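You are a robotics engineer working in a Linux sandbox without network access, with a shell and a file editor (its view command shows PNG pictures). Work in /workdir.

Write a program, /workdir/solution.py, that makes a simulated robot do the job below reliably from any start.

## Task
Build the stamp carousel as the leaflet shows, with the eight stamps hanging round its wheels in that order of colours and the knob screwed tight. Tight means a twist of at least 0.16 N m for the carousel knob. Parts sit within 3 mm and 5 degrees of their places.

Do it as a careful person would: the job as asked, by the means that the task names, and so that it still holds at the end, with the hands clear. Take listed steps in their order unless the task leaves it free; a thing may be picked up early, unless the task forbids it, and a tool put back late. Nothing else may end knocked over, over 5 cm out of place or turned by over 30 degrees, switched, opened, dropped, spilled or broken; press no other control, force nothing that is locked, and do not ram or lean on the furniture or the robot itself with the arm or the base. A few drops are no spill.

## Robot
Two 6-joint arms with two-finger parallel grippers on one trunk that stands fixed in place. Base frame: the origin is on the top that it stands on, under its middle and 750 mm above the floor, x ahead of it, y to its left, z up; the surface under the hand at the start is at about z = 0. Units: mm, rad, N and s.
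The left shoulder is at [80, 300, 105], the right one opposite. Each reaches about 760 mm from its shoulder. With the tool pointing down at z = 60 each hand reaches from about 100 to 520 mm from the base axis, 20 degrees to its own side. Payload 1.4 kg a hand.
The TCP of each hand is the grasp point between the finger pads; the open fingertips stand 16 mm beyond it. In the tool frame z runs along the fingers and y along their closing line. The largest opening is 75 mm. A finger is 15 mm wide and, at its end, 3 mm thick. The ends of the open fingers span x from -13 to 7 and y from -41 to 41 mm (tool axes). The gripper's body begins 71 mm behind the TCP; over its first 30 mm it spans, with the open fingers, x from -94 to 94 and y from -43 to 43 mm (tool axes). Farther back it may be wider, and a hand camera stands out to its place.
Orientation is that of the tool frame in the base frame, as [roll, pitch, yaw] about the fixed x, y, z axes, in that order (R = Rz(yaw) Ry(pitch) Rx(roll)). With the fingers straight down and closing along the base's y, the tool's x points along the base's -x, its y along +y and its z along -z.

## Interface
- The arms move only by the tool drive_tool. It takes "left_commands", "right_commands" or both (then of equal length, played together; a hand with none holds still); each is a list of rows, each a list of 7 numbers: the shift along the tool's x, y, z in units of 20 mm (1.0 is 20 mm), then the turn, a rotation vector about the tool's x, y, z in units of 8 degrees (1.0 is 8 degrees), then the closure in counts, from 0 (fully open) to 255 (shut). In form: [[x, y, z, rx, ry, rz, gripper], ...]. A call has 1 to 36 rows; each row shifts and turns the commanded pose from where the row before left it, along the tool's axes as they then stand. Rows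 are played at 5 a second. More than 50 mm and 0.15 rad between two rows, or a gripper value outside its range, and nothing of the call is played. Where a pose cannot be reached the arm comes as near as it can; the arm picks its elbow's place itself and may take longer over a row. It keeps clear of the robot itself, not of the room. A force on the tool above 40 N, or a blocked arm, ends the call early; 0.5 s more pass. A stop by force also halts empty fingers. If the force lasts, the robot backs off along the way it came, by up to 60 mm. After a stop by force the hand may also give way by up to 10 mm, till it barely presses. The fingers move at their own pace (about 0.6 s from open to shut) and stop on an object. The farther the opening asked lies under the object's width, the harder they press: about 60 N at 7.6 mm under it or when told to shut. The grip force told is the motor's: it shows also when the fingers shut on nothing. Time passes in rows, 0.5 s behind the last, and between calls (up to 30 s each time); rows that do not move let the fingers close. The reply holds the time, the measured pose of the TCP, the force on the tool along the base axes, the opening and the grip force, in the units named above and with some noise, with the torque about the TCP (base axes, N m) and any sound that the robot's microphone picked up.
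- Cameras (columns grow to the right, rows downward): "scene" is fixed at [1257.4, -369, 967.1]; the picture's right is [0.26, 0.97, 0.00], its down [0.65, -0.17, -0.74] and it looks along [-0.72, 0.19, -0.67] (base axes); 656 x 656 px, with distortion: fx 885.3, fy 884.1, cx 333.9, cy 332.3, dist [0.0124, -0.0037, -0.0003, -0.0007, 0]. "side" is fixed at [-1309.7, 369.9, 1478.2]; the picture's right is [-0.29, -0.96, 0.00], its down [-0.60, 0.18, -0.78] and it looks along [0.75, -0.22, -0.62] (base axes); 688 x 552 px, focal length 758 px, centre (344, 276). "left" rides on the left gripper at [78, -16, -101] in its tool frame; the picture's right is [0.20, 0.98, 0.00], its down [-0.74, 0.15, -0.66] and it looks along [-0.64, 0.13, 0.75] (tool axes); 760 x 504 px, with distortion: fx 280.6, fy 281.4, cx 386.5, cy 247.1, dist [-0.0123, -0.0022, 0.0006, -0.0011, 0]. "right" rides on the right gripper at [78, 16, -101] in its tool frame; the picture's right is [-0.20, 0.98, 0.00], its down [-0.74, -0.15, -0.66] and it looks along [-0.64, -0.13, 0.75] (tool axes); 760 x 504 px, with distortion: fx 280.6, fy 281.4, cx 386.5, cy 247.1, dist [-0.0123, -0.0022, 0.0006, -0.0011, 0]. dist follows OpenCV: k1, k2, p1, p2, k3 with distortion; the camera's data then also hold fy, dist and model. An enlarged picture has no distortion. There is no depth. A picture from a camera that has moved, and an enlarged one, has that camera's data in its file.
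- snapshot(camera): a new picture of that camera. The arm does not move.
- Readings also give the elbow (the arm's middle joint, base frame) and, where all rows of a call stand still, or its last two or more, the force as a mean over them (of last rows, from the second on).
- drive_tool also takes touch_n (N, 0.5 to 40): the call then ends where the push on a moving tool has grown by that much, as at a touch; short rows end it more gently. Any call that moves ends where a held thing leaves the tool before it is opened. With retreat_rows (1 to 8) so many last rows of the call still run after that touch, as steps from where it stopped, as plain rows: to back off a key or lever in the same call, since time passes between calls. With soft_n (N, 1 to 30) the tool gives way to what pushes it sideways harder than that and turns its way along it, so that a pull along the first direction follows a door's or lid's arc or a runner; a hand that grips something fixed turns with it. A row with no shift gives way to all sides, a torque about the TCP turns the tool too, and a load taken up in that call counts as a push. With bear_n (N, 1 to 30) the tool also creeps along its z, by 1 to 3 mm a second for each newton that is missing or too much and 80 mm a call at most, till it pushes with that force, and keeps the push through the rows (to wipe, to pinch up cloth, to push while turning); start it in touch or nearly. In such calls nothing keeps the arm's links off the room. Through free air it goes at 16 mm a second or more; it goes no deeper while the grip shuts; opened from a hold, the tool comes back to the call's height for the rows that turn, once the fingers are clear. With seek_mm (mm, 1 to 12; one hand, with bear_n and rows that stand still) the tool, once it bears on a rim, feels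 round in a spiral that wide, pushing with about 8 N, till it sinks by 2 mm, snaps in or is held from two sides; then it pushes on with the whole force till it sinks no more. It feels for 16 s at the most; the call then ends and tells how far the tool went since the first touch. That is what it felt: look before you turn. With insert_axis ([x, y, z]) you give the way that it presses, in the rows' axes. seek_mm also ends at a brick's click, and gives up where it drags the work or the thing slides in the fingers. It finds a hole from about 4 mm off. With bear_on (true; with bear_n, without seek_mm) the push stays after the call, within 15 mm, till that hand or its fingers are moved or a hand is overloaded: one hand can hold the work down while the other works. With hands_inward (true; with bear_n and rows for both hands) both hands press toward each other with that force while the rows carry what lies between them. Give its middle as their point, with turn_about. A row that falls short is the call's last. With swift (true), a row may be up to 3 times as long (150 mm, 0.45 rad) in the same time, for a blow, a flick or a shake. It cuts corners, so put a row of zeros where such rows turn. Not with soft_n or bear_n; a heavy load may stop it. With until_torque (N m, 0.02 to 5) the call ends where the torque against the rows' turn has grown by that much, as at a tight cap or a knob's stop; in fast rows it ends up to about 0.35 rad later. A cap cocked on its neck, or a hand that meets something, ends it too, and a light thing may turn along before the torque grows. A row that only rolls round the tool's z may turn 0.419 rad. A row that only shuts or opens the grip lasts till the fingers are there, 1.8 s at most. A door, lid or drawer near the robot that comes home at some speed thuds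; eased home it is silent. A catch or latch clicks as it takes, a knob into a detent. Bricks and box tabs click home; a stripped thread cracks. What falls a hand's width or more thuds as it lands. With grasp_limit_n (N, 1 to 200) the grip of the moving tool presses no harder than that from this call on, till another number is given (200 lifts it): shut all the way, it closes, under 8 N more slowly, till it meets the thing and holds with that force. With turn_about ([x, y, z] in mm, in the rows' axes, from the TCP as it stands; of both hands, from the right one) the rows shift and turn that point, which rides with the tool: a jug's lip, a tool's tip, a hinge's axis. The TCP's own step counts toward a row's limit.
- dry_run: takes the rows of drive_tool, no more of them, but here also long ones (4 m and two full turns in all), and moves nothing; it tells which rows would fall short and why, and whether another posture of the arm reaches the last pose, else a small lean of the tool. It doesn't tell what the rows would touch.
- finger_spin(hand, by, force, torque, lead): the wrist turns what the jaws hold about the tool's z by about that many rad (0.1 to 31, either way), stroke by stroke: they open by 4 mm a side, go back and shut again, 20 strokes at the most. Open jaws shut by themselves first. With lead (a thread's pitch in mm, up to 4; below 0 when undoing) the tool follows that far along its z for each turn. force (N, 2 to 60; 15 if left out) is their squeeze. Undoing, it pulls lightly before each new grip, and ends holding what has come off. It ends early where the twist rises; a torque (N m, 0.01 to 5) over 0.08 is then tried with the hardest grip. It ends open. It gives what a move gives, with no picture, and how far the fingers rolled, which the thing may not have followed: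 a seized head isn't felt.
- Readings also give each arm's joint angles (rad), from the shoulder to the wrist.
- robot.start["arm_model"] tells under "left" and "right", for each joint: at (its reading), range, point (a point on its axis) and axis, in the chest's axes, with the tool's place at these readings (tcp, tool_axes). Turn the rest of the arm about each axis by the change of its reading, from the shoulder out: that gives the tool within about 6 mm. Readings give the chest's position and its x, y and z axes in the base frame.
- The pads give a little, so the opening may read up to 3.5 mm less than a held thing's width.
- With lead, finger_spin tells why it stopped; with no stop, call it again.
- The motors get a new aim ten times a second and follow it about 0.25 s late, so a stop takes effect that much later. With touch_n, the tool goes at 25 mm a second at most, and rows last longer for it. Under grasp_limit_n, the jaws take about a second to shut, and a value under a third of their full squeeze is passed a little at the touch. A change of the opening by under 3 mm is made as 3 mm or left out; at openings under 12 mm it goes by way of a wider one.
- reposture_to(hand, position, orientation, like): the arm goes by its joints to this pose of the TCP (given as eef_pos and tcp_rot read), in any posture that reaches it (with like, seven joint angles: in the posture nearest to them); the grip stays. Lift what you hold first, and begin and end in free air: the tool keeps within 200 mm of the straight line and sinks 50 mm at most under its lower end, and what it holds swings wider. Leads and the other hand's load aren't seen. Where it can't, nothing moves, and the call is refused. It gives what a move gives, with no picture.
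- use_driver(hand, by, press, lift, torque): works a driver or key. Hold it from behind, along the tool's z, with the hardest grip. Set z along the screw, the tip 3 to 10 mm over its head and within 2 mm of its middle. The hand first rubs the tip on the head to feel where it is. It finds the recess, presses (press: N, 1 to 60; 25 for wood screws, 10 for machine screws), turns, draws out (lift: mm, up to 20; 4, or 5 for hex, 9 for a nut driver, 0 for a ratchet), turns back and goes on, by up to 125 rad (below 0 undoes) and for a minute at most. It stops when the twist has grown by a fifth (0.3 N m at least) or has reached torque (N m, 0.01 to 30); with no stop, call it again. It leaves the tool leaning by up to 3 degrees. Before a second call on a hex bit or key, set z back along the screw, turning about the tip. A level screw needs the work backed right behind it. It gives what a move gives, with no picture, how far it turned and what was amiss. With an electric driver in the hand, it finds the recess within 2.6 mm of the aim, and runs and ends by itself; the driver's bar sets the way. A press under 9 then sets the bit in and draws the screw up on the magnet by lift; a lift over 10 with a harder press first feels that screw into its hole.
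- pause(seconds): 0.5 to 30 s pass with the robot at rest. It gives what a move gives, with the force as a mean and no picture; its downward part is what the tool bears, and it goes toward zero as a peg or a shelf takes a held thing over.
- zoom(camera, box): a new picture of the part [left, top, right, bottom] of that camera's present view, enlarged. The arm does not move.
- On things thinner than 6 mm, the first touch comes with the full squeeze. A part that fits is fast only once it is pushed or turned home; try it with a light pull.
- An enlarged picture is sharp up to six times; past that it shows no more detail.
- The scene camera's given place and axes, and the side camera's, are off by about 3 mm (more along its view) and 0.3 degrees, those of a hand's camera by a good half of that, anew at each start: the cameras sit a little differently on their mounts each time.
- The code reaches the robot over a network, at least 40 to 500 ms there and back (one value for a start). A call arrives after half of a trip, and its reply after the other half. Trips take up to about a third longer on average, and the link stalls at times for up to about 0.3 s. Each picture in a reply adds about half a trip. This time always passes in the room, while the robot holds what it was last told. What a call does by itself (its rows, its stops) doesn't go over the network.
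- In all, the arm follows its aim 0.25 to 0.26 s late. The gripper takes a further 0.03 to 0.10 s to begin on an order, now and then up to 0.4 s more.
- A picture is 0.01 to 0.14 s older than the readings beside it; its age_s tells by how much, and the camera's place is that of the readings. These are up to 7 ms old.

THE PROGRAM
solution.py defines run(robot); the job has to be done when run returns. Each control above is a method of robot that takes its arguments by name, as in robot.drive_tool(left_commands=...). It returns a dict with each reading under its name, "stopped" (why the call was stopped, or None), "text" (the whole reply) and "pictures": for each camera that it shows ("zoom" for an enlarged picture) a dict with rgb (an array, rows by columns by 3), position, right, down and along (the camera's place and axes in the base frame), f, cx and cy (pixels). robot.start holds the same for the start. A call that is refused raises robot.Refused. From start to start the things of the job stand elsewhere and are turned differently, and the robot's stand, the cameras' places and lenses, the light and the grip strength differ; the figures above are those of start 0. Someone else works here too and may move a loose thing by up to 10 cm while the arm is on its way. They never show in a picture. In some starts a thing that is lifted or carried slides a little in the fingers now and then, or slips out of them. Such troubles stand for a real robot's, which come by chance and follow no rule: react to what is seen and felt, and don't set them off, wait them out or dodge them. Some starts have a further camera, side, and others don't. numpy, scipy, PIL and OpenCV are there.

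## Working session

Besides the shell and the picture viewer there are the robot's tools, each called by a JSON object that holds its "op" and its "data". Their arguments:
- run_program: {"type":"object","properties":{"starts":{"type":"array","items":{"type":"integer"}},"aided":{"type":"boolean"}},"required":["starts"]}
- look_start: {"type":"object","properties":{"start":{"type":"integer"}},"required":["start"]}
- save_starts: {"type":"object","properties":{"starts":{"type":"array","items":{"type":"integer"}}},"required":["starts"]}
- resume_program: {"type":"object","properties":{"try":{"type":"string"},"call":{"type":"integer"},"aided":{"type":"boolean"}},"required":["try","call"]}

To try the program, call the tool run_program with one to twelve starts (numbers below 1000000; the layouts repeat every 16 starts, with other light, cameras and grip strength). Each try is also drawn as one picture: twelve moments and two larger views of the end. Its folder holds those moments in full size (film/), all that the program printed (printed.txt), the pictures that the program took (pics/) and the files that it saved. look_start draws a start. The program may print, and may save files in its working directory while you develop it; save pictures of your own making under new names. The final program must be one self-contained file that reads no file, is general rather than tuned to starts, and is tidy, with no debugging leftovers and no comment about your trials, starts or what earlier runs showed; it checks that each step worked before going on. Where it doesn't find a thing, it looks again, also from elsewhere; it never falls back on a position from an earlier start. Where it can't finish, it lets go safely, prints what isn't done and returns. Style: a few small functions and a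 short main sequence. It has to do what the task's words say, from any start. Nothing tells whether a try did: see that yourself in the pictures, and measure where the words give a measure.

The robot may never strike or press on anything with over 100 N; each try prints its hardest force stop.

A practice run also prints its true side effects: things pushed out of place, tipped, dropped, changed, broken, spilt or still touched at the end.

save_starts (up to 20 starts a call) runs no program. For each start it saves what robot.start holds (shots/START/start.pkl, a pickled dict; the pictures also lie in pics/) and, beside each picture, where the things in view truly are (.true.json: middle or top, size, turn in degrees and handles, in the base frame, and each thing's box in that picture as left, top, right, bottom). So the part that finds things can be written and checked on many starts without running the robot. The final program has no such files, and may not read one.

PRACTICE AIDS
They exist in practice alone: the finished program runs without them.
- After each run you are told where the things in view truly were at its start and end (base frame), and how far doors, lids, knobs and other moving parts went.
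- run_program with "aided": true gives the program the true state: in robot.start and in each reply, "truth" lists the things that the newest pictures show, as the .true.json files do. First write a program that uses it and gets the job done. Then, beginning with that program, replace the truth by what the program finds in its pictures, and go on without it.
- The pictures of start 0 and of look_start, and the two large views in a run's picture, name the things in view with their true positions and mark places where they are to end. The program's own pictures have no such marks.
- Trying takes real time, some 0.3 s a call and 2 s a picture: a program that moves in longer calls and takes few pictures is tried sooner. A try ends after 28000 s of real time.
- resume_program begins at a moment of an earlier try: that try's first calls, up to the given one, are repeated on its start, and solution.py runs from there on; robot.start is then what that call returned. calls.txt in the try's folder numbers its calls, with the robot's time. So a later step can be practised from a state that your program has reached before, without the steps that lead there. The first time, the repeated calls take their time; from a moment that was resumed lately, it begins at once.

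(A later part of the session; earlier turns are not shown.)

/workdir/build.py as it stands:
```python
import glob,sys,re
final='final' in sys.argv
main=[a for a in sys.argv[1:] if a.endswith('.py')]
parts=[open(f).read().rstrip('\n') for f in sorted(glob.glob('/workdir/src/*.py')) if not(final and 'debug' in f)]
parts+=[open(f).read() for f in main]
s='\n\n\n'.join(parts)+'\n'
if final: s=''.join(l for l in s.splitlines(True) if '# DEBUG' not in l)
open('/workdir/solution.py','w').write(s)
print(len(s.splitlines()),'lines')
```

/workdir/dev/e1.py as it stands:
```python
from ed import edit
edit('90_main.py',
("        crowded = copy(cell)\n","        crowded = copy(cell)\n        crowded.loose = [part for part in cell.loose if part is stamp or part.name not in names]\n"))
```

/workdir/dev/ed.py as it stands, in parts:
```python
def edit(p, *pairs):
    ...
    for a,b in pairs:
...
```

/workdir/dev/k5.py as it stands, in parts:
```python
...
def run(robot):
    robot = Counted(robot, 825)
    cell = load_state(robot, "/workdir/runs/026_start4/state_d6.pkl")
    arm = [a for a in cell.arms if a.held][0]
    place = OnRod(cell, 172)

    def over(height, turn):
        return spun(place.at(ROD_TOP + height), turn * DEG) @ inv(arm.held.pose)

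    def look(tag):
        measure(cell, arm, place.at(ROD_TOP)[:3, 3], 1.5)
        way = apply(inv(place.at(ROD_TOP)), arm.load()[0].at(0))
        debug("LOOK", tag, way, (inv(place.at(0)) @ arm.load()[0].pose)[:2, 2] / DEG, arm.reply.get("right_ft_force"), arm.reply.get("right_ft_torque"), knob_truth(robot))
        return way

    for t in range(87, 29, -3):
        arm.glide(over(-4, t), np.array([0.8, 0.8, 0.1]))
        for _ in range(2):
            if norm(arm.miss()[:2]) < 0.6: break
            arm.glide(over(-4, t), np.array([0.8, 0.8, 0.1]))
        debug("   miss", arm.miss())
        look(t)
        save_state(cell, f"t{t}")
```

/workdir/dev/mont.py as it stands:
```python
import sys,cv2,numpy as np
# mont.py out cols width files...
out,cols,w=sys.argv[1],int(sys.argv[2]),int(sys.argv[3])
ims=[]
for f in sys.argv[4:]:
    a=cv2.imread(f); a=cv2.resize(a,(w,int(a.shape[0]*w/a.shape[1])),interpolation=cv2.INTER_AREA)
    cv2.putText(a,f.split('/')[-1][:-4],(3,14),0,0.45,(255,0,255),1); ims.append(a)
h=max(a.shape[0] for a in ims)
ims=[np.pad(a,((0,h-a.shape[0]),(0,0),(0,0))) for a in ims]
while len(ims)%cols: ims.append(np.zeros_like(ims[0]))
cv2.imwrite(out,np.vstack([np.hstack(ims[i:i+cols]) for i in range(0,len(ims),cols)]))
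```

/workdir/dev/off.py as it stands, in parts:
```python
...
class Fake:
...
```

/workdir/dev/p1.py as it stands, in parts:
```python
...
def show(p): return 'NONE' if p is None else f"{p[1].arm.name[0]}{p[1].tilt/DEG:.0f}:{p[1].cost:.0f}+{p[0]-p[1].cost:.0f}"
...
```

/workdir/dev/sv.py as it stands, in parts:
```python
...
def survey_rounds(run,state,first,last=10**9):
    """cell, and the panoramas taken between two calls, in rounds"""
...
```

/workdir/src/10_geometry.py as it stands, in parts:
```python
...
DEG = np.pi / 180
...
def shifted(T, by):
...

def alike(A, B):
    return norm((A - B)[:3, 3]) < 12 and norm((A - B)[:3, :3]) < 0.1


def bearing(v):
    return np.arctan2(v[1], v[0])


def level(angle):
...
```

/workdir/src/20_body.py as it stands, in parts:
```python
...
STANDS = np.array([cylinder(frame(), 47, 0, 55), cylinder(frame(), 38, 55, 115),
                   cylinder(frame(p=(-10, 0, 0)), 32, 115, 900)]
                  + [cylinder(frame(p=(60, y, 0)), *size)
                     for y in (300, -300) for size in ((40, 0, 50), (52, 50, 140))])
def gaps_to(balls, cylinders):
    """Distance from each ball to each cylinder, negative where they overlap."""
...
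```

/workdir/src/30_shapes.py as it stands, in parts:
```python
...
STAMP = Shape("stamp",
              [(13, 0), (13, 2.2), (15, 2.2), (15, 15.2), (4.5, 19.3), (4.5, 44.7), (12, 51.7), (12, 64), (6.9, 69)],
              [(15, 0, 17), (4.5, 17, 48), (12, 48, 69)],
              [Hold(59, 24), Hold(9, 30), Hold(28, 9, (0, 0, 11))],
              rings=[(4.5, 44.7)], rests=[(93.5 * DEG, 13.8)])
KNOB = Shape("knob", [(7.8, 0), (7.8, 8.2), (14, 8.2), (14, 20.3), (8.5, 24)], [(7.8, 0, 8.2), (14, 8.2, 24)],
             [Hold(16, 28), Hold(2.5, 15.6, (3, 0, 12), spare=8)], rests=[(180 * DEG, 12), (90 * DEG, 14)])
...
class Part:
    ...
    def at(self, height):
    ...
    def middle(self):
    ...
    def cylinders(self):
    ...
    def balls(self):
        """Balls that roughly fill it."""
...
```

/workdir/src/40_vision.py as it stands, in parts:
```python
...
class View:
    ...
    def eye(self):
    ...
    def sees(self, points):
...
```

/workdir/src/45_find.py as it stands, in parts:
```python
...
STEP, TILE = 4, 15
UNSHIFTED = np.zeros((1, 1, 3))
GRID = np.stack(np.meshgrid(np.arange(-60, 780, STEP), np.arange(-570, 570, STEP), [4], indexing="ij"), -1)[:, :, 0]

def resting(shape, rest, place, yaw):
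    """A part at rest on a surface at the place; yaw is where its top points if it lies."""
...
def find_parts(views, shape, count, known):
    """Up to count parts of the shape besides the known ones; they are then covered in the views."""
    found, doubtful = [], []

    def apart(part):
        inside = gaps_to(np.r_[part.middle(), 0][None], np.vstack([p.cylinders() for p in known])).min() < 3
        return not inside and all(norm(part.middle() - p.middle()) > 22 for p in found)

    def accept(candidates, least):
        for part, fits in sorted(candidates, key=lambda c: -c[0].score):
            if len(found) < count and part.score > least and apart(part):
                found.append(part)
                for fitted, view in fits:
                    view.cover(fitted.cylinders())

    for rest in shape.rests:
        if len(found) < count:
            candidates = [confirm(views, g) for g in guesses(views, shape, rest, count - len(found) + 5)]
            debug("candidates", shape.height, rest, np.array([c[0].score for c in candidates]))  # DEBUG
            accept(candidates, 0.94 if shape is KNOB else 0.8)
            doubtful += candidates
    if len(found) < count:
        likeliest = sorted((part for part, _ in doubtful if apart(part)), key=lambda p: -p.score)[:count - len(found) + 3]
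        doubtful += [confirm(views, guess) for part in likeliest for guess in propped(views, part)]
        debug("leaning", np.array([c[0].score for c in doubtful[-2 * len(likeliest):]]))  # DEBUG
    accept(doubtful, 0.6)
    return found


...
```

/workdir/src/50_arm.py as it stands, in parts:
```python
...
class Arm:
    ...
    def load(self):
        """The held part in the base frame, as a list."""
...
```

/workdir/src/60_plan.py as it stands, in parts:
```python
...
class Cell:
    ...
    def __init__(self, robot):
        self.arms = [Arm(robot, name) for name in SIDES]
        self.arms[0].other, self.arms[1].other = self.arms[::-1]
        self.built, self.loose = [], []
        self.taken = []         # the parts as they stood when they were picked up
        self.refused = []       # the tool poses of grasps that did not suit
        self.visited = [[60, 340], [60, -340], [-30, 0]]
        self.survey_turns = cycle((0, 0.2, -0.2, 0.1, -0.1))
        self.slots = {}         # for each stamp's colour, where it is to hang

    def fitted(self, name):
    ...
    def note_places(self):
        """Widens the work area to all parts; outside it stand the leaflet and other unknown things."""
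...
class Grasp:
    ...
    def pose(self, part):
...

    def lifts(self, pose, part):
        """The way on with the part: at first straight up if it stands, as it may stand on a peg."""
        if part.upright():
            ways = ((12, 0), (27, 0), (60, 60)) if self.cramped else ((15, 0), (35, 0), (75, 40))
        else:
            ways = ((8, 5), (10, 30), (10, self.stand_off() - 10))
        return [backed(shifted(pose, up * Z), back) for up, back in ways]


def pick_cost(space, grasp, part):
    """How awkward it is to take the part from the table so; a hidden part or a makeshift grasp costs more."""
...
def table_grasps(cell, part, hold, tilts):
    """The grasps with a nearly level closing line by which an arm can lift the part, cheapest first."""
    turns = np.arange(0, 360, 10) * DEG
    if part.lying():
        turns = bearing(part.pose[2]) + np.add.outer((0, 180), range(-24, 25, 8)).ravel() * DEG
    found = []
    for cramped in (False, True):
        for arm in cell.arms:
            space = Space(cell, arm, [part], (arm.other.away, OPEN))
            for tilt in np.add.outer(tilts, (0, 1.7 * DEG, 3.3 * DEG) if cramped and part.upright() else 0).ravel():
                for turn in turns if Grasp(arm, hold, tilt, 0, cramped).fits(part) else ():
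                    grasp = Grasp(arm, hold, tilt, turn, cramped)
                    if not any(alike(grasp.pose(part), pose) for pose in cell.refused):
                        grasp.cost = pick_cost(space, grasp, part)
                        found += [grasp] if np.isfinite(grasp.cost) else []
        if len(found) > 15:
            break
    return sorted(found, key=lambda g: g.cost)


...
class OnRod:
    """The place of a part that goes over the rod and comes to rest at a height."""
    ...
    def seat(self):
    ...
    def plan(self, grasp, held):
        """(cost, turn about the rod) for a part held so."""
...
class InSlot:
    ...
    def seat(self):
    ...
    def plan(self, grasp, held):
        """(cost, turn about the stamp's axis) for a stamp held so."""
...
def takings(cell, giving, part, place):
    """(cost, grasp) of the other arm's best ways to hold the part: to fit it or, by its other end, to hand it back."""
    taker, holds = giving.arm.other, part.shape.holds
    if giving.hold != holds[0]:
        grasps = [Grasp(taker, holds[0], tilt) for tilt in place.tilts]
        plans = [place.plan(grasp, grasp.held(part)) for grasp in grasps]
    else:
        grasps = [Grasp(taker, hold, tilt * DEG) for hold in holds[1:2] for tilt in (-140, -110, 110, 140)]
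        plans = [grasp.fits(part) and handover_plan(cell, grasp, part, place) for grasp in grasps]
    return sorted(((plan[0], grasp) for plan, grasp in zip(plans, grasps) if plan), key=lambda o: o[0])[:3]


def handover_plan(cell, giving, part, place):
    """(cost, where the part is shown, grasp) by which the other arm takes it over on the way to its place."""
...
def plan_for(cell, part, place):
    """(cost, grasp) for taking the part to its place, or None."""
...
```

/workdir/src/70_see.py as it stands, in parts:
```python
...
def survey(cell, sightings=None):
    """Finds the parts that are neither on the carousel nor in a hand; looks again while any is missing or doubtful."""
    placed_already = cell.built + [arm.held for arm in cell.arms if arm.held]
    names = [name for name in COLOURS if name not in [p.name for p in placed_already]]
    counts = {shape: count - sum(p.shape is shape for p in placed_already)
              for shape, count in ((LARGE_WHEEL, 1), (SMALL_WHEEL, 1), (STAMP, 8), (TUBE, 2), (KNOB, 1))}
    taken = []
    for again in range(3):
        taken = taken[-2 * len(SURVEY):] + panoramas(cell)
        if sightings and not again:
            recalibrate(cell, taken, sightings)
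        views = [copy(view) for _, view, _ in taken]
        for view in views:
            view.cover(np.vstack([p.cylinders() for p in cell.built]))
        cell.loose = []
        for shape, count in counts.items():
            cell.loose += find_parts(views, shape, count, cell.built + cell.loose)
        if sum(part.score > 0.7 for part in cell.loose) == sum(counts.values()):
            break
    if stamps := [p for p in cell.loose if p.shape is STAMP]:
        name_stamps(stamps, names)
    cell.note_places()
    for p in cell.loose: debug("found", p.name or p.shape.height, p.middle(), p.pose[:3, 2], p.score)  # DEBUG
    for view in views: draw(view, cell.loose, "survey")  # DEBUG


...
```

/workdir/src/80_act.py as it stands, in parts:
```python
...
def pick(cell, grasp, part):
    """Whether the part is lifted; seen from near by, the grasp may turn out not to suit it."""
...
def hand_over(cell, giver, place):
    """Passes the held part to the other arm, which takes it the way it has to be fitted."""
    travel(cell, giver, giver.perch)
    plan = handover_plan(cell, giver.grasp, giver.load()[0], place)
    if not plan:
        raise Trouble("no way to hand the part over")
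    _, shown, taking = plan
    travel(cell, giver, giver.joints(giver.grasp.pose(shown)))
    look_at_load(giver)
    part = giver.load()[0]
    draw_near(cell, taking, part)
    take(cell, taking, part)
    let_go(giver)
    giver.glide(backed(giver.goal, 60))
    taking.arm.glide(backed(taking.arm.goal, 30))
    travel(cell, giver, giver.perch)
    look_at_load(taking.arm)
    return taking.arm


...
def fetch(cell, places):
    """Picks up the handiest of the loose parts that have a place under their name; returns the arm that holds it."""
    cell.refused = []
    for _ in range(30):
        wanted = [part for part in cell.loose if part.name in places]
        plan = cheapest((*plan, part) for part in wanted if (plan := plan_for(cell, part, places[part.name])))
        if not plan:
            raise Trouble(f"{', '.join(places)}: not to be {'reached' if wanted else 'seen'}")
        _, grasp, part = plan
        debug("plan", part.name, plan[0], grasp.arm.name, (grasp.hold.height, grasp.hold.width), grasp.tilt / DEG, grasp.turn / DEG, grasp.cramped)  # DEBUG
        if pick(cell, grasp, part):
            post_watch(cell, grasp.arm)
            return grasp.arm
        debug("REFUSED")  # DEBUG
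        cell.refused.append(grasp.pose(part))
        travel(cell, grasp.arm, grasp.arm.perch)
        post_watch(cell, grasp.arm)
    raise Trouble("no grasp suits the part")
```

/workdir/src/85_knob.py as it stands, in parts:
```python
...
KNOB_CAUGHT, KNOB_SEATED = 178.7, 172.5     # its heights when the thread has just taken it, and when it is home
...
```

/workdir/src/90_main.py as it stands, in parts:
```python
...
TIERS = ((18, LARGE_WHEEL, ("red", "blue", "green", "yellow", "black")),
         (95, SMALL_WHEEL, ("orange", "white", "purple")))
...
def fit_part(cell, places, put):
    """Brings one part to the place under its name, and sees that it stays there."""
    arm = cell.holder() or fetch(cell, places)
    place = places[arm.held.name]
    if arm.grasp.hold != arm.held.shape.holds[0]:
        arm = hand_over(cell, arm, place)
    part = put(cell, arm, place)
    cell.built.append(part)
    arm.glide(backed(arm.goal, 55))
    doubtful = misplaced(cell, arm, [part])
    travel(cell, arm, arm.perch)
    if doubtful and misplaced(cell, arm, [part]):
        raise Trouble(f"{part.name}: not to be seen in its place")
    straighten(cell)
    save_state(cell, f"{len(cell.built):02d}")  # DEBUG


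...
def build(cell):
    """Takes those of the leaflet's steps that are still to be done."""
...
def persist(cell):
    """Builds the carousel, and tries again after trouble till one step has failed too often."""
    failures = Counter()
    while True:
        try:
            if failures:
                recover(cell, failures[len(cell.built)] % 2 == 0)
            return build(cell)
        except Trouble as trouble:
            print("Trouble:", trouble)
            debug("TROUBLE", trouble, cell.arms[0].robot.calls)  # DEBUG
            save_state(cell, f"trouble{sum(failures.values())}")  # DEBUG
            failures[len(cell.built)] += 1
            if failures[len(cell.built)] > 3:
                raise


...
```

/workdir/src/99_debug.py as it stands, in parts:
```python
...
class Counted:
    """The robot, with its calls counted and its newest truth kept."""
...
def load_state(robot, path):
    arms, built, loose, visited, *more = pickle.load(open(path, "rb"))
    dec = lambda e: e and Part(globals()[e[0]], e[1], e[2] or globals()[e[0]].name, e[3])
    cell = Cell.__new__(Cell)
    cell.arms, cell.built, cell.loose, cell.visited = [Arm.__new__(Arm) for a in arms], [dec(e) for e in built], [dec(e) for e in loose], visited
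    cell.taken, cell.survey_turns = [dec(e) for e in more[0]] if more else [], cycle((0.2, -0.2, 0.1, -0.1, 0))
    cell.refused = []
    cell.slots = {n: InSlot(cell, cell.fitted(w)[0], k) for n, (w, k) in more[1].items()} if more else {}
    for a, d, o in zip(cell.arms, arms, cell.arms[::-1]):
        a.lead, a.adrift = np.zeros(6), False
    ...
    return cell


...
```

```bash
cd /workdir && for d in runs/04[037]_start*; do echo -n "$(basename $d): "; awk '/^found/{print $NF}' $d/debug.txt | head -13 | sort | head -3 | tr '\n' ' '; echo; done | column -c 160; sed -i 's/\[:count - len(found) + 3\]/[:count - len(found) + 6]/' src/45_find.py; cat /tmp/mc0.txt | wc -l
```

```text
2bash: column: command not found
```

```bash
cd /workdir && for d in runs/04[037]_start*; do echo -n "$(basename $d): "; awk '/^found/{print $NF}' $d/debug.txt | head -13 | sort | head -3 | tr '\n' ' '; echo -n "| "; done; grep -n "count - len(found) + " src/45_find.py | cut -c1-150
```

```text
040_start22: 0.88 0.88 0.9 | 040_start26: 0.76 0.89 0.91 | 040_start27: 0.84 0.85 0.88 | 040_start3: 0.83 0.84 0.84 | 040_start44: 0.72 0.75 0.78 | 043_start33: 0.82 0.85 0.88 | 043_start37: 0.77 0.78 0.81 | 043_start40: 0.65 0.82 0.82 | 043_start42: 0.84 0.88 0.9 | 043_start45: 0.85 0.87 0.88 | 047_start2008: 0.86 0.87 0.89 | 047_start2010: 0.8 0.88 0.9 | 047_start2018: 0.84 0.86 0.88 | 047_start2020: 0.89 0.91 0.91 | 047_start2023: 0.84 0.84 0.85 | 157:            candidates = [confirm(views, g) for g in guesses(views, shape, rest, count - len(found) + 5)]
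162:        likeliest = sorted((part for part, _ in doubtful if apart(part)), key=lambda p: -p.score)[:count - len(found) + 6]
```

```bash
cd /workdir/dev && cat > s5.py <<'EOF'
from sv import *
c,rounds,views=survey_rounds('../runs/047_start2023','trouble0',130)
V=views(rounds[0])+views(rounds[1])+views(rounds[2])
for x in range(840,-200,-60):
    print(f'{x:5d}',' '.join(str(min(9,sum(bool(v.sees(p:=np.array([x,y,15.]))) and norm(p-v.eye())<750 for v in V[:12]))) for y in range(840,-841,-60)),'   ',''.join(str(min(9,sum(bool(v.sees(p:=np.array([x,y,15.]))) and norm(p-v.eye())<750 for v in V))) for y in range(840,-841,-60)))
EOF
python3 s5.py; cat /tmp/mc0.txt | wc -l
```

```text
  840 0 0 1 1 1 1 2 3 3 2 2 1 1 0 0 0 0 0 2 2 3 3 2 1 1 1 1 0 0     00222267988553433478976222100
  780 0 1 1 2 3 3 3 4 4 4 3 2 2 2 0 0 1 2 3 3 4 4 4 3 3 1 1 1 0     01246699999988567999999663210
  720 0 2 2 3 3 3 4 4 4 4 3 2 2 2 3 3 2 2 2 4 4 4 4 3 3 3 2 2 0     02366699999999999899999766420
  660 0 1 4 3 3 3 4 4 4 4 2 3 2 4 4 4 3 3 2 4 4 4 4 3 3 3 3 2 0     01577699999999999999999767620
  600 0 1 3 4 3 4 4 4 4 4 3 3 4 4 4 4 4 3 4 3 4 4 4 4 3 4 3 3 0     01377899999999999999999977530
  540 0 0 1 4 4 4 4 4 4 4 4 5 4 4 4 4 4 4 4 4 4 4 4 3 4 4 2 1 0     00156999999999999999999996310
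  480 0 0 1 1 3 4 4 5 5 5 4 5 4 4 4 4 4 5 4 4 5 5 4 4 4 2 1 1 0     00134999999999999999999964210
  420 0 0 0 2 1 3 3 3 4 6 4 4 4 4 4 4 4 4 3 5 5 3 4 3 1 2 2 1 0     00043799999999999999999734310
  360 0 0 0 2 2 2 4 4 4 3 5 6 5 4 4 4 4 6 4 3 4 3 3 2 2 2 2 0 0     00044599999999999999999564300
  300 0 0 0 2 2 2 4 4 4 3 4 6 5 5 4 5 4 6 4 3 3 4 4 2 2 2 2 0 0     00024699999999999999999654200
  240 0 0 0 1 1 2 3 4 4 3 4 4 4 5 6 5 6 4 3 3 4 4 3 2 1 1 1 0 0     00024589999999999999998644200
  180 0 0 0 1 2 2 3 3 4 3 3 3 5 4 5 5 5 4 3 3 3 3 3 2 2 2 1 0 0     00026799999999999999999665200
  120 0 0 0 1 1 2 3 3 4 3 3 4 4 4 2 3 4 4 4 3 2 3 2 2 1 2 1 0 0     00015799999999999999998655200
   60 0 0 0 0 2 2 2 3 3 2 3 3 3 2 2 2 2 3 3 2 1 3 2 2 2 2 0 0 0     00006789969999989996497666000
    0 0 0 0 0 2 2 2 3 2 3 2 3 2 2 2 2 2 2 3 2 2 3 2 2 2 2 0 0 0     00015567799998678997676556100
  -60 0 0 0 0 2 2 1 2 2 1 2 2 2 2 2 2 2 2 1 1 2 1 1 2 2 1 0 0 0     00005545777777567776544554000
 -120 0 0 0 0 1 1 1 1 0 1 1 1 1 1 1 1 2 2 2 1 0 1 1 1 2 1 0 0 0     00013333355665357766332344100
 -180 0 0 0 0 0 1 1 1 0 1 1 1 1 0 0 0 0 0 0 0 0 1 1 1 1 0 0 0 0     00012223355552233431122231100
2
```

```bash
cd /workdir && for d in runs/040_start27 runs/043_start33 runs/043_start40; do echo "== $d"; n=$(grep -n "TROUBLE a part is not" $d/debug.txt | head -1 | cut -d: -f1); sed -n "1,${n}p" $d/debug.txt | grep "^plan" | tail -1; name=$(sed -n "1,${n}p" $d/debug.txt | grep "^plan" | tail -1 | awk '{print $2}'); grep -n "^found $name" $d/debug.txt | head -4; done; grep -h "^spot" runs/04[037]*/debug.txt | awk '{gsub(/[\[\]]/," "); print}' | python3 -c "
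import sys,re
n=0
for l in sys.stdin:
    m=re.findall(r'-?\d+\.?\d*',l.split('in hand')[0]); v=list(map(float,m[-3:])); n+=1
    if (v[0]**2+v[1]**2)**.5>12: print(l.strip()[:100])
print(n)"; cat /tmp/mc0.txt | wc -l
```

```text
== runs/040_start27
plan knob 22.72 left (16, 28) 40.0
48:found knob [ 456.59 -155.74   16.17] [ 0. -0.  1.] 1.0
527:found knob [456.21 -83.18  16.57] [0. 0. 1.] 1.0
== runs/043_start33
plan small wheel 12.36 right (17, 24) 30.0
41:found small wheel [ 538.65 -203.22   15.22] [ 0. -0.  1.] 0.94
361:found small wheel [ 525.26 -230.42   14.42] [0. 0. 1.] 0.97
== runs/043_start40
plan knob 40.09 left (2.5, 15.6) -170.0
101:found knob [244.94 187.43  15.97] [-0. -0. -1.] 0.65
587:found knob [ 684.94 -258.03   18.04] [-0.97 -0.26 -0.01] 0.67
668:found knob [ 686.07 -255.99   15.46] [-0.97 -0.25 -0.  ] 0.65
749:found knob [ 683.56 -257.1    14.47] [-0. -0.  1.] 0.63
spot right  0.93 0.54   13.42 -1.72 -5.97  in hand   -3.42  -3.84 111.94
spot left  0.71 0.37   10.34 20.67 -1.13  in hand  -23.57 -25.72 110.87   0.11 0.86
587
2
```

```bash
cd /workdir; ps aux | grep mc0 | head -3; ls mc | tr '\n' ' '; cat /tmp/mc0.txt | cut -c1-200; cat dev/r_go.py
```

```text
agent    31014  0.0  0.0   4320  2608 ?        S    16:18   0:00 grep mc0
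order_0.pkl order_2.pkl state_0_1.pkl state_0_10.pkl state_0_11.pkl state_0_12.pkl state_0_13.pkl state_0_2.pkl state_0_3.pkl state_0_4.pkl state_0_5.pkl state_0_6.pkl state_0_7.pkl state_0_8.pkl state_0_9.pkl state_2_1.pkl state_2_10.pkl state_2_11.pkl state_2_12.pkl state_2_13.pkl state_2_2.pkl state_2_3.pkl state_2_4.pkl state_2_5.pkl state_2_6.pkl state_2_7.pkl state_2_8.pkl state_2_9.pkl state_4_1.pkl state_4_2.pkl state_4_3.pkl 0 [(1, 'tube', 7, 'right'), (2, 'large wheel', 1, 'right'), (3, 'red', 1, 'right'), (4, 'blue', 1, 'right'), (5, 'yellow', 2, 'left'), (6, 'green', 1, 'right'), (7, 'black', 1, 'right'), (8, 'tube', 0
2 [(1, 'tube', 0, 'right'), (2, 'large wheel', 0, 'right'), (3, 'red', 0, 'right'), (4, 'black', 3, 'left'), (5, 'blue', 0, 'right'), (6, 'yellow', 1, 'left'), (7, 'green', 0, 'right'), (8, 'tube', 0,
def run(robot):
    robot = Counted(robot, 397)
    cell = load_state(robot, "/workdir/runs/043_start42/state_trouble0.pkl")
    fit_part(cell, {"blue": cell.slots["blue"]}, hang)
```

```bash
cd /workdir && python3 - <<'EOF'
import sys; sys.path.insert(0,'dev')
from ed import edit
edit('10_geometry.py',
(("def alike(","def bearing"),'''def likeness(A, B):
    """From 1 for equal poses to 0 for those that are 40 mm or 25 degrees apart."""
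    return max(0, 1 - norm((A - B)[:3, 3]) / 40 - norm((A - B)[:3, :3]) / 0.6)


'''))
edit('45_find.py',("np.arange(-60, 780, STEP), np.arange(-570, 570, STEP)","np.arange(-80, 820, STEP), np.arange(-690, 690, STEP)"))
edit('70_see.py',("sum(part.score > 0.7 for part in cell.loose)","sum(part.score > 0.75 for part in cell.loose)"))
edit('60_plan.py',
("""        self.refused = []       # the tool poses of grasps that did not suit
""","""        self.tried = []         # the tool poses of the grasps tried since a part was last fitted
"""),
("""                    if not any(alike(grasp.pose(part), pose) for pose in cell.refused):
                        grasp.cost = pick_cost(space, grasp, part)
""","""                    if (worn := sum(likeness(grasp.pose(part), pose) for pose in cell.tried)) < 1.5:
                        grasp.cost = pick_cost(space, grasp, part) + 20 * worn
"""),
("""    def lifts(self, pose, part):""",'''    def suits(self, place):
        """Whether the part in the fingers can be fitted as it is held."""
        held = self.arm.held
        return self.hold == held.shape.holds[0] and 0 <= self.tilt < 65 * DEG and place.plan(self, held)

    def lifts(self, pose, part):'''))
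edit('80_act.py',
("    cell.refused = []\n",""),
("""        if pick(cell, grasp, part):
""","""        cell.tried.append(grasp.pose(part))
        if pick(cell, grasp, part):
"""),
("        cell.refused.append(grasp.pose(part))\n",""),
("which takes it the way it has to be fitted.","which takes it by its other end."))
edit('90_main.py',
("""    if arm.grasp.hold != arm.held.shape.holds[0]:
        arm = hand_over(cell, arm, place)
    part = put(cell, arm, place)
    cell.built.append(part)
""","""    for _ in range(2):
        if not arm.grasp.suits(place):
            arm = hand_over(cell, arm, place)
    part = put(cell, arm, place)
    cell.built.append(part)
    cell.tried = []
"""),
("failures[len(cell.built)] > 3","failures[len(cell.built)] > 4"))
edit('99_debug.py',("cell.refused = []","cell.tried = []"))
EOF
cat > dev/r_go.py <<'EOF'
def run(robot):
    robot = Counted(robot, 464)
    cell = load_state(robot, "/workdir/runs/047_start2010/state_07.pkl")
    fit_part(cell, {"black": cell.slots["black"]}, hang)
EOF
python3 build.py dev/r_go.py && python3 dev/undef.py | tail -2; cd dev && cat > s6.py <<'EOF'
from p1 import *
c=load_state(Fake(st),'../runs/047_start2010/state_07.pkl')
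p=[p for p in c.loose if p.name=='black'][0]
t=time.time(); pl=plan_for(c,p,c.slots['black']); print(show(pl),pl[1].hold,time.time()-t)
h=handover_plan(c,pl[1],p,c.slots['black']); print(h[0],h[1].pose[:3,2:],h[2].tilt/DEG,h[2].hold)
EOF
python3 s6.py; grep -n "drive_tool\|zoom" ../runs/047_start2010/calls.txt | sed -n 463,465p
```

```text
2134 lines
undefined set()
unused {'run'}
l110:12+41 Hold(height=59, width=24, on_pads=(0, 0, 8), spare=16, squeeze=25) 12.306790828704834
40.811663428265646 [[  0.47 280.  ]
 [  0.67 -50.  ]
 [  0.57 250.  ]] 140.0 Hold(height=9, width=30, on_pads=(0, 0, 8), spare=16, squeeze=25)
486:486 761.6 s drive_tool
487:487 762.6 s drive_tool
488:488 762.8 s zoom
```

{"op": "resume_program", "data": {"try": "047_start2010", "call": 464, "aided": true}}

```text
start 2010: the program crashed; ended at 763 s after 18 calls; force stops 0; side effects: none; picture: runs/048_start2010/film.png
truly, at the start (base frame, mm): carousel foot middle [378.0, 160.0, 91.0], turned -111.0 degrees; spacer tube middle [257.0, 502.0, 28.0], turned -107.0 degrees; large stamp wheel middle [424.0, 347.0, 19.0], turned 10.0 degrees; urgent stamp middle [291.0, -46.0, 43.0], turned -85.0 degrees; shipped stamp middle [135.0, 317.0, 14.0], turned 80.0 degrees; checked stamp middle [232.0, -115.0, 43.0], turned -85.0 degrees; draft stamp middle [264.0, 319.0, 43.0], turned -71.0 degrees; void stamp middle [307.0, 400.0, 43.0], turned 159.0 degrees; spacer tube middle [272.0, -177.0, 36.0], turned -85.0 degrees; small stamp wheel middle [441.0, -22.0, 19.0], turned -8.0 degrees; filed stamp middle [249.0, 386.0, 43.0], turned 7.0 degrees; received stamp middle [384.0, -132.0, 43.0], turned -17.0 degrees; export stamp middle [436.0, -197.0, 43.0], turned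 -71.0 degrees; carousel knob middle [466.0, -122.0, 20.0], turned -32.0 degrees; ballpoint pen middle [321.0, -270.0, 4.0], turned -172.0 degrees; left stamp board middle [365.0, 375.0, 12.0], turned -90.0 degrees
truly, at the end (base frame, mm): carousel foot middle [378.0, 160.0, 91.0], turned -111.0 degrees; spacer tube middle [257.0, 502.0, 28.0], turned -107.0 degrees; large stamp wheel middle [378.0, 160.0, 84.0], turned -35.0 degrees; urgent stamp middle [377.0, 212.0, 65.0], turned -44.0 degrees; shipped stamp middle [328.0, 175.0, 65.0], turned 70.0 degrees; checked stamp middle [348.0, 117.0, 65.0], turned -77.0 degrees; draft stamp middle [409.0, 118.0, 65.0], turned -132.0 degrees; void stamp middle [380.0, 404.0, 22.0], turned 89.0 degrees; spacer tube middle [378.0, 160.0, 46.0], turned -26.0 degrees; small stamp wheel middle [441.0, -22.0, 19.0], turned -8.0 degrees; filed stamp middle [249.0, 386.0, 43.0], turned 7.0 degrees; received stamp middle [384.0, -132.0, 43.0], turned -17.0 degrees; export stamp middle [436.0, -197.0, 43.0], turned -71.0 degrees; carousel knob middle [466.0, -122.0, 20.0], turned -32.0 degrees; left stamp board middle [365.0, 375.0, 12.0], turned -90.0 degrees; right stamp board middle [341.0, -106.0, 12.0], turned -86.0 degrees
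truly, parts that move: file cover turns from 0 (shut) to 178 (open) degrees: -0 at the start, -0 to -0 on the way, -0 at the end
Traceback (most recent call last):
  File "solution.py", line 2133, in run
    fit_part(cell, {"black": cell.slots["black"]}, hang)
    ~~~~~~~~^^^^^^^^^^^^^^^^^^^^^^^^^^^^^^^^^^^^^^^^^^^^
  File "solution.py", line 1941, in fit_part
    arm = cell.holder() or fetch(cell, places)
                           ~~~~~^^^^^^^^^^^^^^
  File "solution.py", line 1790, in fetch
    if pick(cell, grasp, part):
       ~~~~^^^^^^^^^^^^^^^^^^^
  File "solution.py", line 1658, in pick
    arm.glide(pose, step=step)
    ~~~~~~~~~^^^^^^^^^^^^^^^^^
  File "solution.py", line 933, in glide
    self.play(path, **options)
    ~~~~~~~~~^^^^^^^^^^^^^^^^^
  File "solution.py", line 902, in play
    raise Trouble(f"the {self.name} arm was stopped: {self.reply['stopped'] or 'it fell short'}")
<run_path>.Trouble: the left arm was stopped: stopped in row 3 (left hand): the held thing left the tool; the commanded pose is now the measured one
```

```bash
cd /workdir && cut -c1-420 runs/048_start2010/debug.txt; python3 dev/mont.py /tmp/m.jpg 3 560 runs/048_start2010/dbg/*spot*; cat runs/048_start2010/calls.txt | tail -8
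```

```text
plan black 52.86 left (59, 24) 110.0 0.25 False
route left 1 66.98
route left 1 66.98
spot left [0.84 0.38] [-4.85 -3.11  5.72] in hand [24.89 -1.75 72.33] [0. 0.]
route left 1 66.98
  crept 2 2 [-0.15 -0.09  0.12]
spot left [0.82] [ 0.01 -1.36 -0.29] in hand [23.31 -1.51 31.34] [0. 0.]
  crept 5 5 [0.24 0.29 0.28]
spot left [0.8] [-0.04 -0.21 -0.03] in hand [22.77  0.12 -0.76] [0. 0.]
gripped left 23.1 24 25.0 off [-0.54  0.09 -1.21]
stopped left [-0.03  0.06 -0.5   0.28 -0.12 -0.08] ['time: 763.2', "left joints allow a turn about the tool's z of: [2.094, -2.269]", 'stopped in row 3 (left hand): the held thing left the tool; the commanded pose is now the measured one']
475 755.0 s drive_tool
476 755.8 s drive_tool
477 756.7 s drive_tool
478 756.8 s zoom
479 759.0 s drive_tool
480 760.4 s drive_tool
481 761.9 s drive_tool
482 763.2 s drive_tool
```

View /tmp/m.jpg

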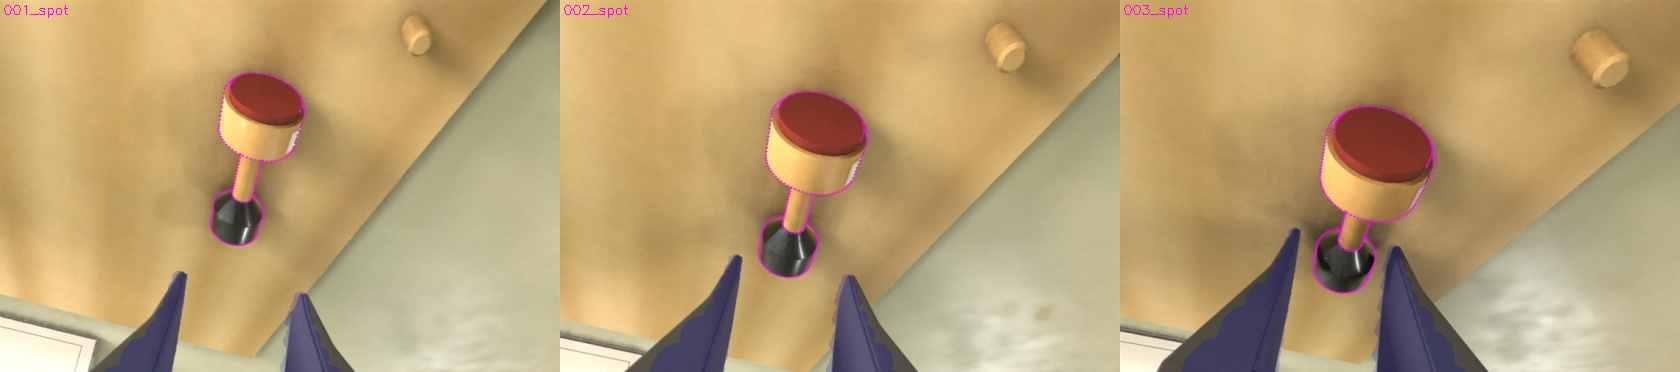

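```bash
cd /workdir && cat > dev/mkgo.py <<'EOF'
"""mkgo.py run state call upto [pre]: resume main that goes on (with recovery) till so many parts are built"""
import sys,subprocess
run,state,call,upto=sys.argv[1:5]; pre=sys.argv[5] if len(sys.argv)>5 else 'pass'
open('/workdir/dev/r_go.py','w').write(f'''class Done(Exception):
    pass


_fit_part = fit_part


def fit_part(cell, places, put):
    _fit_part(cell, places, put)
    if len(cell.built) >= {upto}:
        raise Done


def run(robot):
    robot = Counted(robot, {call})
    cell = load_state(robot, "/workdir/runs/{run}/state_{state}.pkl")
    {pre}
    try:
        persist(cell)
    except (Trouble, Done) as e:
        print("END", repr(e))
''')
subprocess.run(['python3','/workdir/build.py','/workdir/dev/r_go.py'])
EOF
python3 dev/mkgo.py 047_start2010 07 464 8
```

```text
2151 lines
```

{"op": "resume_program", "data": {"try": "047_start2010", "call": 464, "aided": true}}

```text
start 2010: the program ran to its end; ended at 878 s after 93 calls; force stops 0; side effects: none; picture: runs/049_start2010/film.png
truly, at the start (base frame, mm): carousel foot middle [378.0, 160.0, 91.0], turned -111.0 degrees; spacer tube middle [257.0, 502.0, 28.0], turned -107.0 degrees; large stamp wheel middle [424.0, 347.0, 19.0], turned 10.0 degrees; urgent stamp middle [291.0, -46.0, 43.0], turned -85.0 degrees; shipped stamp middle [135.0, 317.0, 14.0], turned 80.0 degrees; checked stamp middle [232.0, -115.0, 43.0], turned -85.0 degrees; draft stamp middle [264.0, 319.0, 43.0], turned -71.0 degrees; void stamp middle [307.0, 400.0, 43.0], turned 159.0 degrees; spacer tube middle [272.0, -177.0, 36.0], turned -85.0 degrees; small stamp wheel middle [441.0, -22.0, 19.0], turned -8.0 degrees; filed stamp middle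 [249.0, 386.0, 43.0], turned 7.0 degrees; received stamp middle [384.0, -132.0, 43.0], turned -17.0 degrees; export stamp middle [436.0, -197.0, 43.0], turned -71.0 degrees; carousel knob middle [466.0, -122.0, 20.0], turned -32.0 degrees; ballpoint pen middle [321.0, -270.0, 4.0], turned -172.0 degrees; left stamp board middle [365.0, 375.0, 12.0], turned -90.0 degrees
truly, at the end (base frame, mm): carousel foot middle [378.0, 160.0, 91.0], turned -111.0 degrees; spacer tube middle [257.0, 502.0, 28.0], turned -107.0 degrees; large stamp wheel middle [378.0, 160.0, 84.0], turned -36.0 degrees; urgent stamp middle [377.0, 212.0, 65.0], turned -45.0 degrees; shipped stamp middle [329.0, 175.0, 65.0], turned 70.0 degrees; checked stamp middle [347.0, 117.0, 65.0], turned -78.0 degrees; draft stamp middle [409.0, 118.0, 65.0], turned -132.0 degrees; void stamp middle [428.0, 176.0, 65.0], turned 165.0 degrees; spacer tube middle [378.0, 160.0, 46.0], turned -27.0 degrees; small stamp wheel middle [441.0, -22.0, 19.0], turned -8.0 degrees; filed stamp middle [249.0, 386.0, 43.0], turned 7.0 degrees; received stamp middle [384.0, -132.0, 43.0], turned -17.0 degrees; export stamp middle [436.0, -197.0, 43.0], turned -71.0 degrees; carousel knob middle [466.0, -122.0, 20.0], turned -32.0 degrees; right stamp board middle [341.0, -106.0, 12.0], turned -86.0 degrees; left stamp board middle [365.0, 375.0, 12.0], turned -90.0 degrees
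END Done()
```

```bash
cd /workdir && grep -v "^route\|crept\|truth\|^measure" runs/049_start2010/debug.txt | cut -c1-200; cat runs/049_start2010/calls.txt | sed -n 476,486p | tr '\n' ' '; python3 dev/mont.py /tmp/m.jpg 4 420 $(ls runs/049_start2010/dbg/* | sed -n 4,15p)
```

```text
plan black 52.86 left (59, 24) 110.0 0.25 False
spot left [0.85 0.38] [-4.86 -3.11  5.73] in hand [24.89 -1.74 72.32] [0. 0.]
spot left [0.81] [ 0.05 -1.36 -0.22] in hand [23.25 -1.66 31.97] [0. 0.]
spot left [0.81] [-0.06 -0.24  0.09] in hand [23.58  0.19 -0.25] [0. 0.]
gripped left 23.1 24 24.2 off [-0.28  0.39 -1.18]
load left 0.8 [0.02 0.74 0.33] [-0.02 -0.08  0.44]
load left 0.76 [ 0.19 -0.06 -0.43] [-0.02  0.35 -0.13]
spot right [0.73] [6.83 2.73 0.97] in hand [-13.76  -7.26 112.28] []
spot right [0.66] [-1.05  2.19  3.15] in hand [-19.5    1.44  61.03] []
spot right [0.7] [ 0.51 -0.73 -0.08] in hand [-15.59  -0.22  27.14] []
gripped right 28.9 30 24.6 off [0.75 0.13 0.21]
load right 0.6 [-0.05 -0.34 -0.01] [-0.28 -1.   -0.84]
load right 0.64 [-0.18 -0.1   0.08] [ 0.08 -0.19  0.16]
spot left [0.86] [ 0.52 -4.99 -8.23] in hand [ 11.23   0.4  118.49] [0.38 0.33 0.5  0.38]
spot left [0.88] [-1.14 -0.93  0.12] in hand [10.67 -0.85 62.78] [0.37 0.19 0.33 0.35]
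spot left [0.88] [-0.27  0.41  0.18] in hand [ 9.05 -0.34 31.06] [0.2  0.22 0.31 0.1 ]
gripped left 22.8 24 24.6 off [ 0.66 -0.36 -1.25]
load left 0.93 [ 0.81  0.65 -0.  ] [ 0.43  0.48 -0.45]
before the slot [54.16 -5.14 13.22]
before the slot [30.39  2.02  7.48]
in the slot 1.03 0.64 6.42 [-0.84 -0.02  0.3 ]
   CHECK black 0.97 1.0 [ 0.61  0.47 -0.81] [-0.33  0.44  0.01]
=== state 08 call 557 time 878.2 845.2 real 178
476 755.7 s drive_tool 477 756.6 s drive_tool 478 756.7 s zoom 479 759.1 s drive_tool 480 760.6 s drive_tool 481 762.0 s drive_tool 482 763.3 s drive_tool 483 763.4 s zoom 484 767.1 s drive_tool 485 782.5 s drive_tool 486 782.6 s zoom 
```

View /tmp/m.jpg

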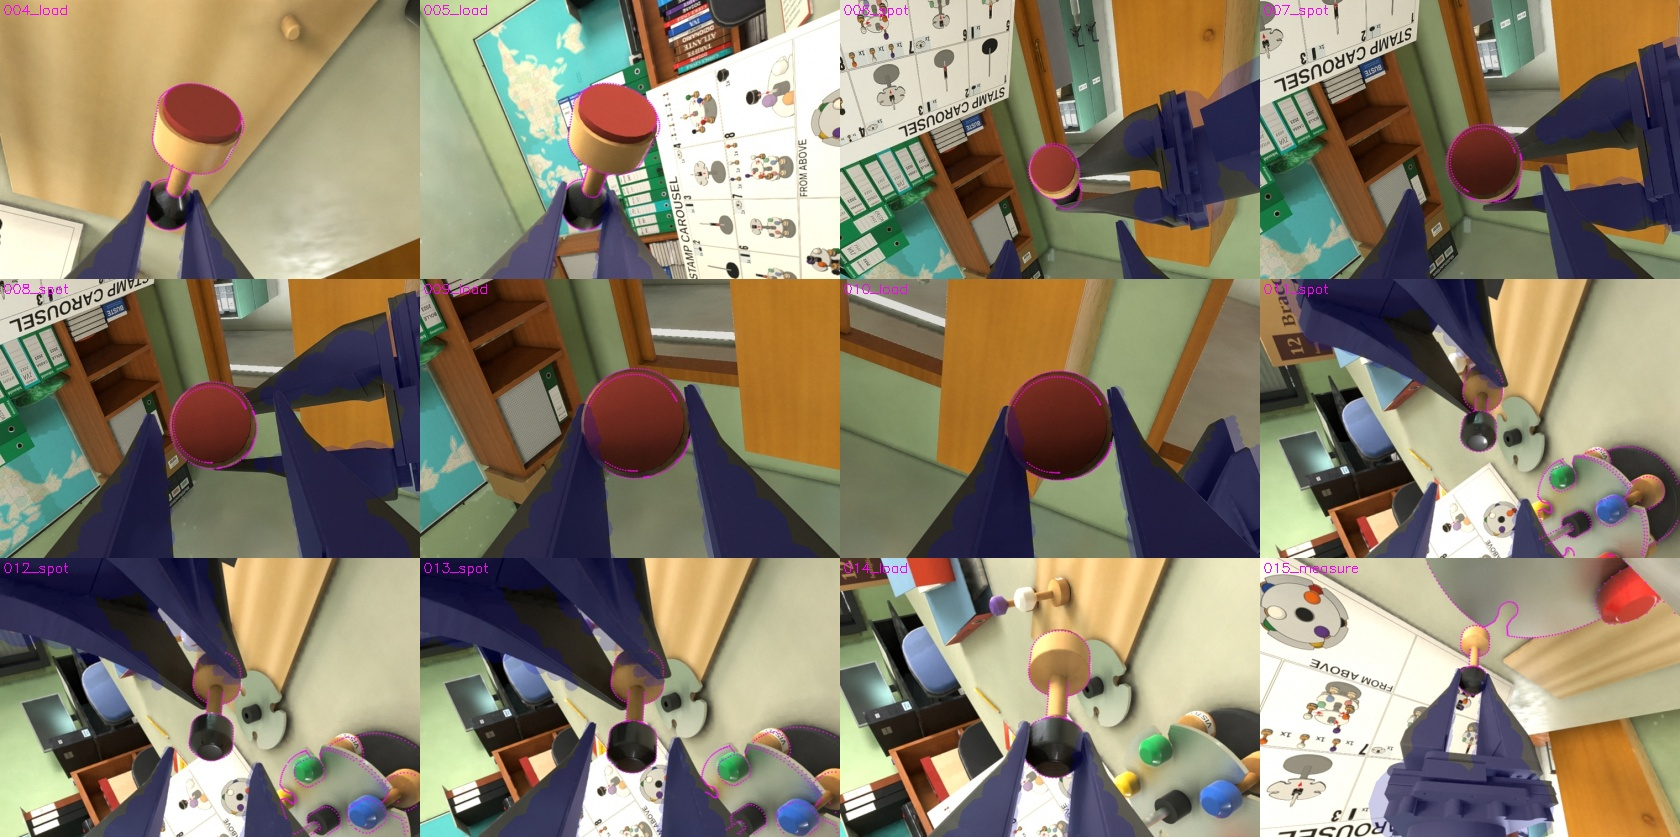

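```bash
cd /workdir && sed -i 's/for tilt in (-140, -110, 110, 140)/for tilt in (-140, -115, 105, 120)/' src/60_plan.py && python3 dev/mkgo.py 047_start2023 trouble0 130 3 "recover(cell, False)"; wc -l /tmp/mc0.txt
```

```text
2151 lines
12 /tmp/mc0.txt
```

{"op": "resume_program", "data": {"try": "047_start2023", "call": 130, "aided": true}}

```text
start 2023: the program ran to its end; ended at 866 s after 255 calls; force stops 0; side effects: none; picture: runs/050_start2023/film.png
truly, at the start (base frame, mm): carousel foot middle [313.0, -4.0, 91.0], turned -94.0 degrees; spacer tube middle [241.0, 269.0, 36.0], turned 99.0 degrees; large stamp wheel middle [388.0, 184.0, 19.0], turned 2.0 degrees; urgent stamp middle [437.0, -314.0, 43.0], turned -133.0 degrees; shipped stamp middle [205.0, 160.0, 43.0], turned -90.0 degrees; checked stamp middle [193.0, -268.0, 43.0], turned -80.0 degrees; draft stamp middle [255.0, 318.0, 43.0], turned 26.0 degrees; void stamp middle [85.0, 167.0, 14.0], turned 78.0 degrees; spacer tube middle [391.0, -307.0, 36.0], turned 17.0 degrees; small stamp wheel middle [398.0, -189.0, 19.0], turned -148.0 degrees; filed stamp middle [270.0, 160.0, 43.0], turned -90.0 degrees; received stamp middle [181.0, -204.0, 43.0], turned -80.0 degrees; export stamp middle [257.0, -256.0, 43.0], turned -80.0 degrees; carousel knob middle [329.0, -316.0, 20.0], turned -80.0 degrees; left stamp board middle [315.0, 225.0, 12.0], turned -90.0 degrees; right stamp board middle [301.0, -248.0, 12.0], turned -80.0 degrees
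truly, at the end (base frame, mm): carousel foot middle [313.0, -4.0, 91.0], turned -94.0 degrees; spacer tube middle [241.0, 269.0, 36.0], turned 99.0 degrees; large stamp wheel middle [349.0, 180.0, 27.0], turned 5.0 degrees; urgent stamp middle [437.0, -314.0, 43.0], turned -133.0 degrees; shipped stamp middle [204.0, 160.0, 43.0], turned -90.0 degrees; checked stamp middle [193.0, -268.0, 43.0], turned -80.0 degrees; draft stamp middle [255.0, 318.0, 43.0], turned 26.0 degrees; void stamp middle [85.0, 167.0, 14.0], turned 78.0 degrees; spacer tube middle [314.0, -3.0, 46.0], turned 93.0 degrees; small stamp wheel middle [398.0, -189.0, 19.0], turned -148.0 degrees; filed stamp middle [269.0, 159.0, 44.0], turned -89.0 degrees; received stamp middle [181.0, -204.0, 43.0], turned -80.0 degrees; export stamp middle [257.0, -256.0, 43.0], turned -80.0 degrees; carousel knob middle [329.0, -316.0, 20.0], turned -80.0 degrees; right stamp board middle [301.0, -248.0, 12.0], turned -80.0 degrees; left stamp board middle [315.0, 225.0, 12.0], turned -90.0 degrees
Trouble: large wheel: not to be reached
Trouble: large wheel: not to be reached
Trouble: large wheel: not to be reached
Trouble: large wheel: not to be reached
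Trouble: large wheel: not to be reached
END Trouble('large wheel: not to be reached')
```

```bash
cd /workdir/dev && wc -l /tmp/mc0.txt && cat > mc.py <<'EOF'
from p1 import *
def scenario(seed):
    r=np.random.default_rng(seed); s=int(r.integers(16)); k=int(r.integers(1,14)); kind='slip' if r.random()<.7 else 'move'
    if 1000<=seed<2000: k,kind=int(r.choice([2,9])),'slip'
    if 2000<=seed<3000: k,kind=int(r.choice([1,8,13])),'slip'
    c=load_state(Fake(st),f'../mc/state_{s}_{k}.pkl'); _,name,i,_=pickle.load(open(f'../mc/order_{s}.pkl','rb'))[k-1]
    p=c.loose[i]; tier=int(k>7); base,wheel,names=TIERS[tier]
    if p.shape is STAMP:
        for o in list(c.loose):
            if o is not p and o.name in names: c.loose.remove(o); c.taken.append(copy(o)); o.pose=c.slots[o.name].seat(); c.built.append(o)
        place=c.slots[name]
    else: place=OnRod(c,KNOB_CAUGHT,twirl=18*DEG) if p.shape is KNOB else OnRod(c,base+55*bool(p.shape.slots),slot_over=c.fitted('red')[0] if k==9 else None)
    m,floor=p.middle(),p.floor(); c.taken.append(copy(p))
    blocks=np.vstack([STANDS]+[o.cylinders() for o in c.built+c.loose if o is not p])
    while True:
        if kind=='move':
            p.pose=shifted(c.taken[-1].pose,r.uniform(30,100)*level(r.uniform(0,7))); need=15
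        else:
            rest=p.shape.rests[-1] if p.shape is not KNOB else p.shape.rests[r.integers(3)]
            p.pose=resting(p.shape,rest,np.r_[m[:2],floor]+r.uniform(0,60 if p.shape.slots else 100)*level(r.uniform(0,7)),r.uniform(0,7)).pose; need=-8 if p.shape.slots else -1
        if gaps_to(p.balls(),blocks).min()>need and (not p.shape.slots or gaps_to(np.r_[p.at(2),62][None],blocks).min()>-5): break
    c.note_places()
    return c,p,place,f"{seed} L{s} k{k} {kind} {name} {p.middle()[:2].round().astype(int).tolist()} ax{p.pose[:3,2].round(1).tolist()} gap{gaps_to(p.balls(),blocks).min():.0f}"
if __name__=='__main__':
    for seed in eval(sys.argv[1]):
        c,p,place,txt=scenario(seed); t=time.time(); pl=plan_for(c,p,place)
        print(txt,'NONE' if not pl else f"h{pl[1].hold.height}{'!'*pl[1].cramped} "+show(pl),f"{time.time()-t:.0f}s",flush=True)
EOF
(python3 mc.py "range(0,100)" > /tmp/mA.txt 2>&1 &); timeout 570 python3 mc.py "[*range(1000,1020),*range(2000,2040),*range(100,140)]" > /tmp/mB.txt 2>&1; wc -l /tmp/m[AB].txt; grep -h "NONE\|Error" /tmp/m[AB].txt
```

```text
16 /tmp/mc0.txt
  100 /tmp/mA.txt
  100 /tmp/mB.txt
  200 total
45 L14 k8 slip tube [777, -273] ax[-0.9, -0.4, 0.0] gap145 NONE 2s
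106 L8 k13 slip knob [737, -236] ax[0.0, 0.0, 1.0] gap340 NONE 8s
```

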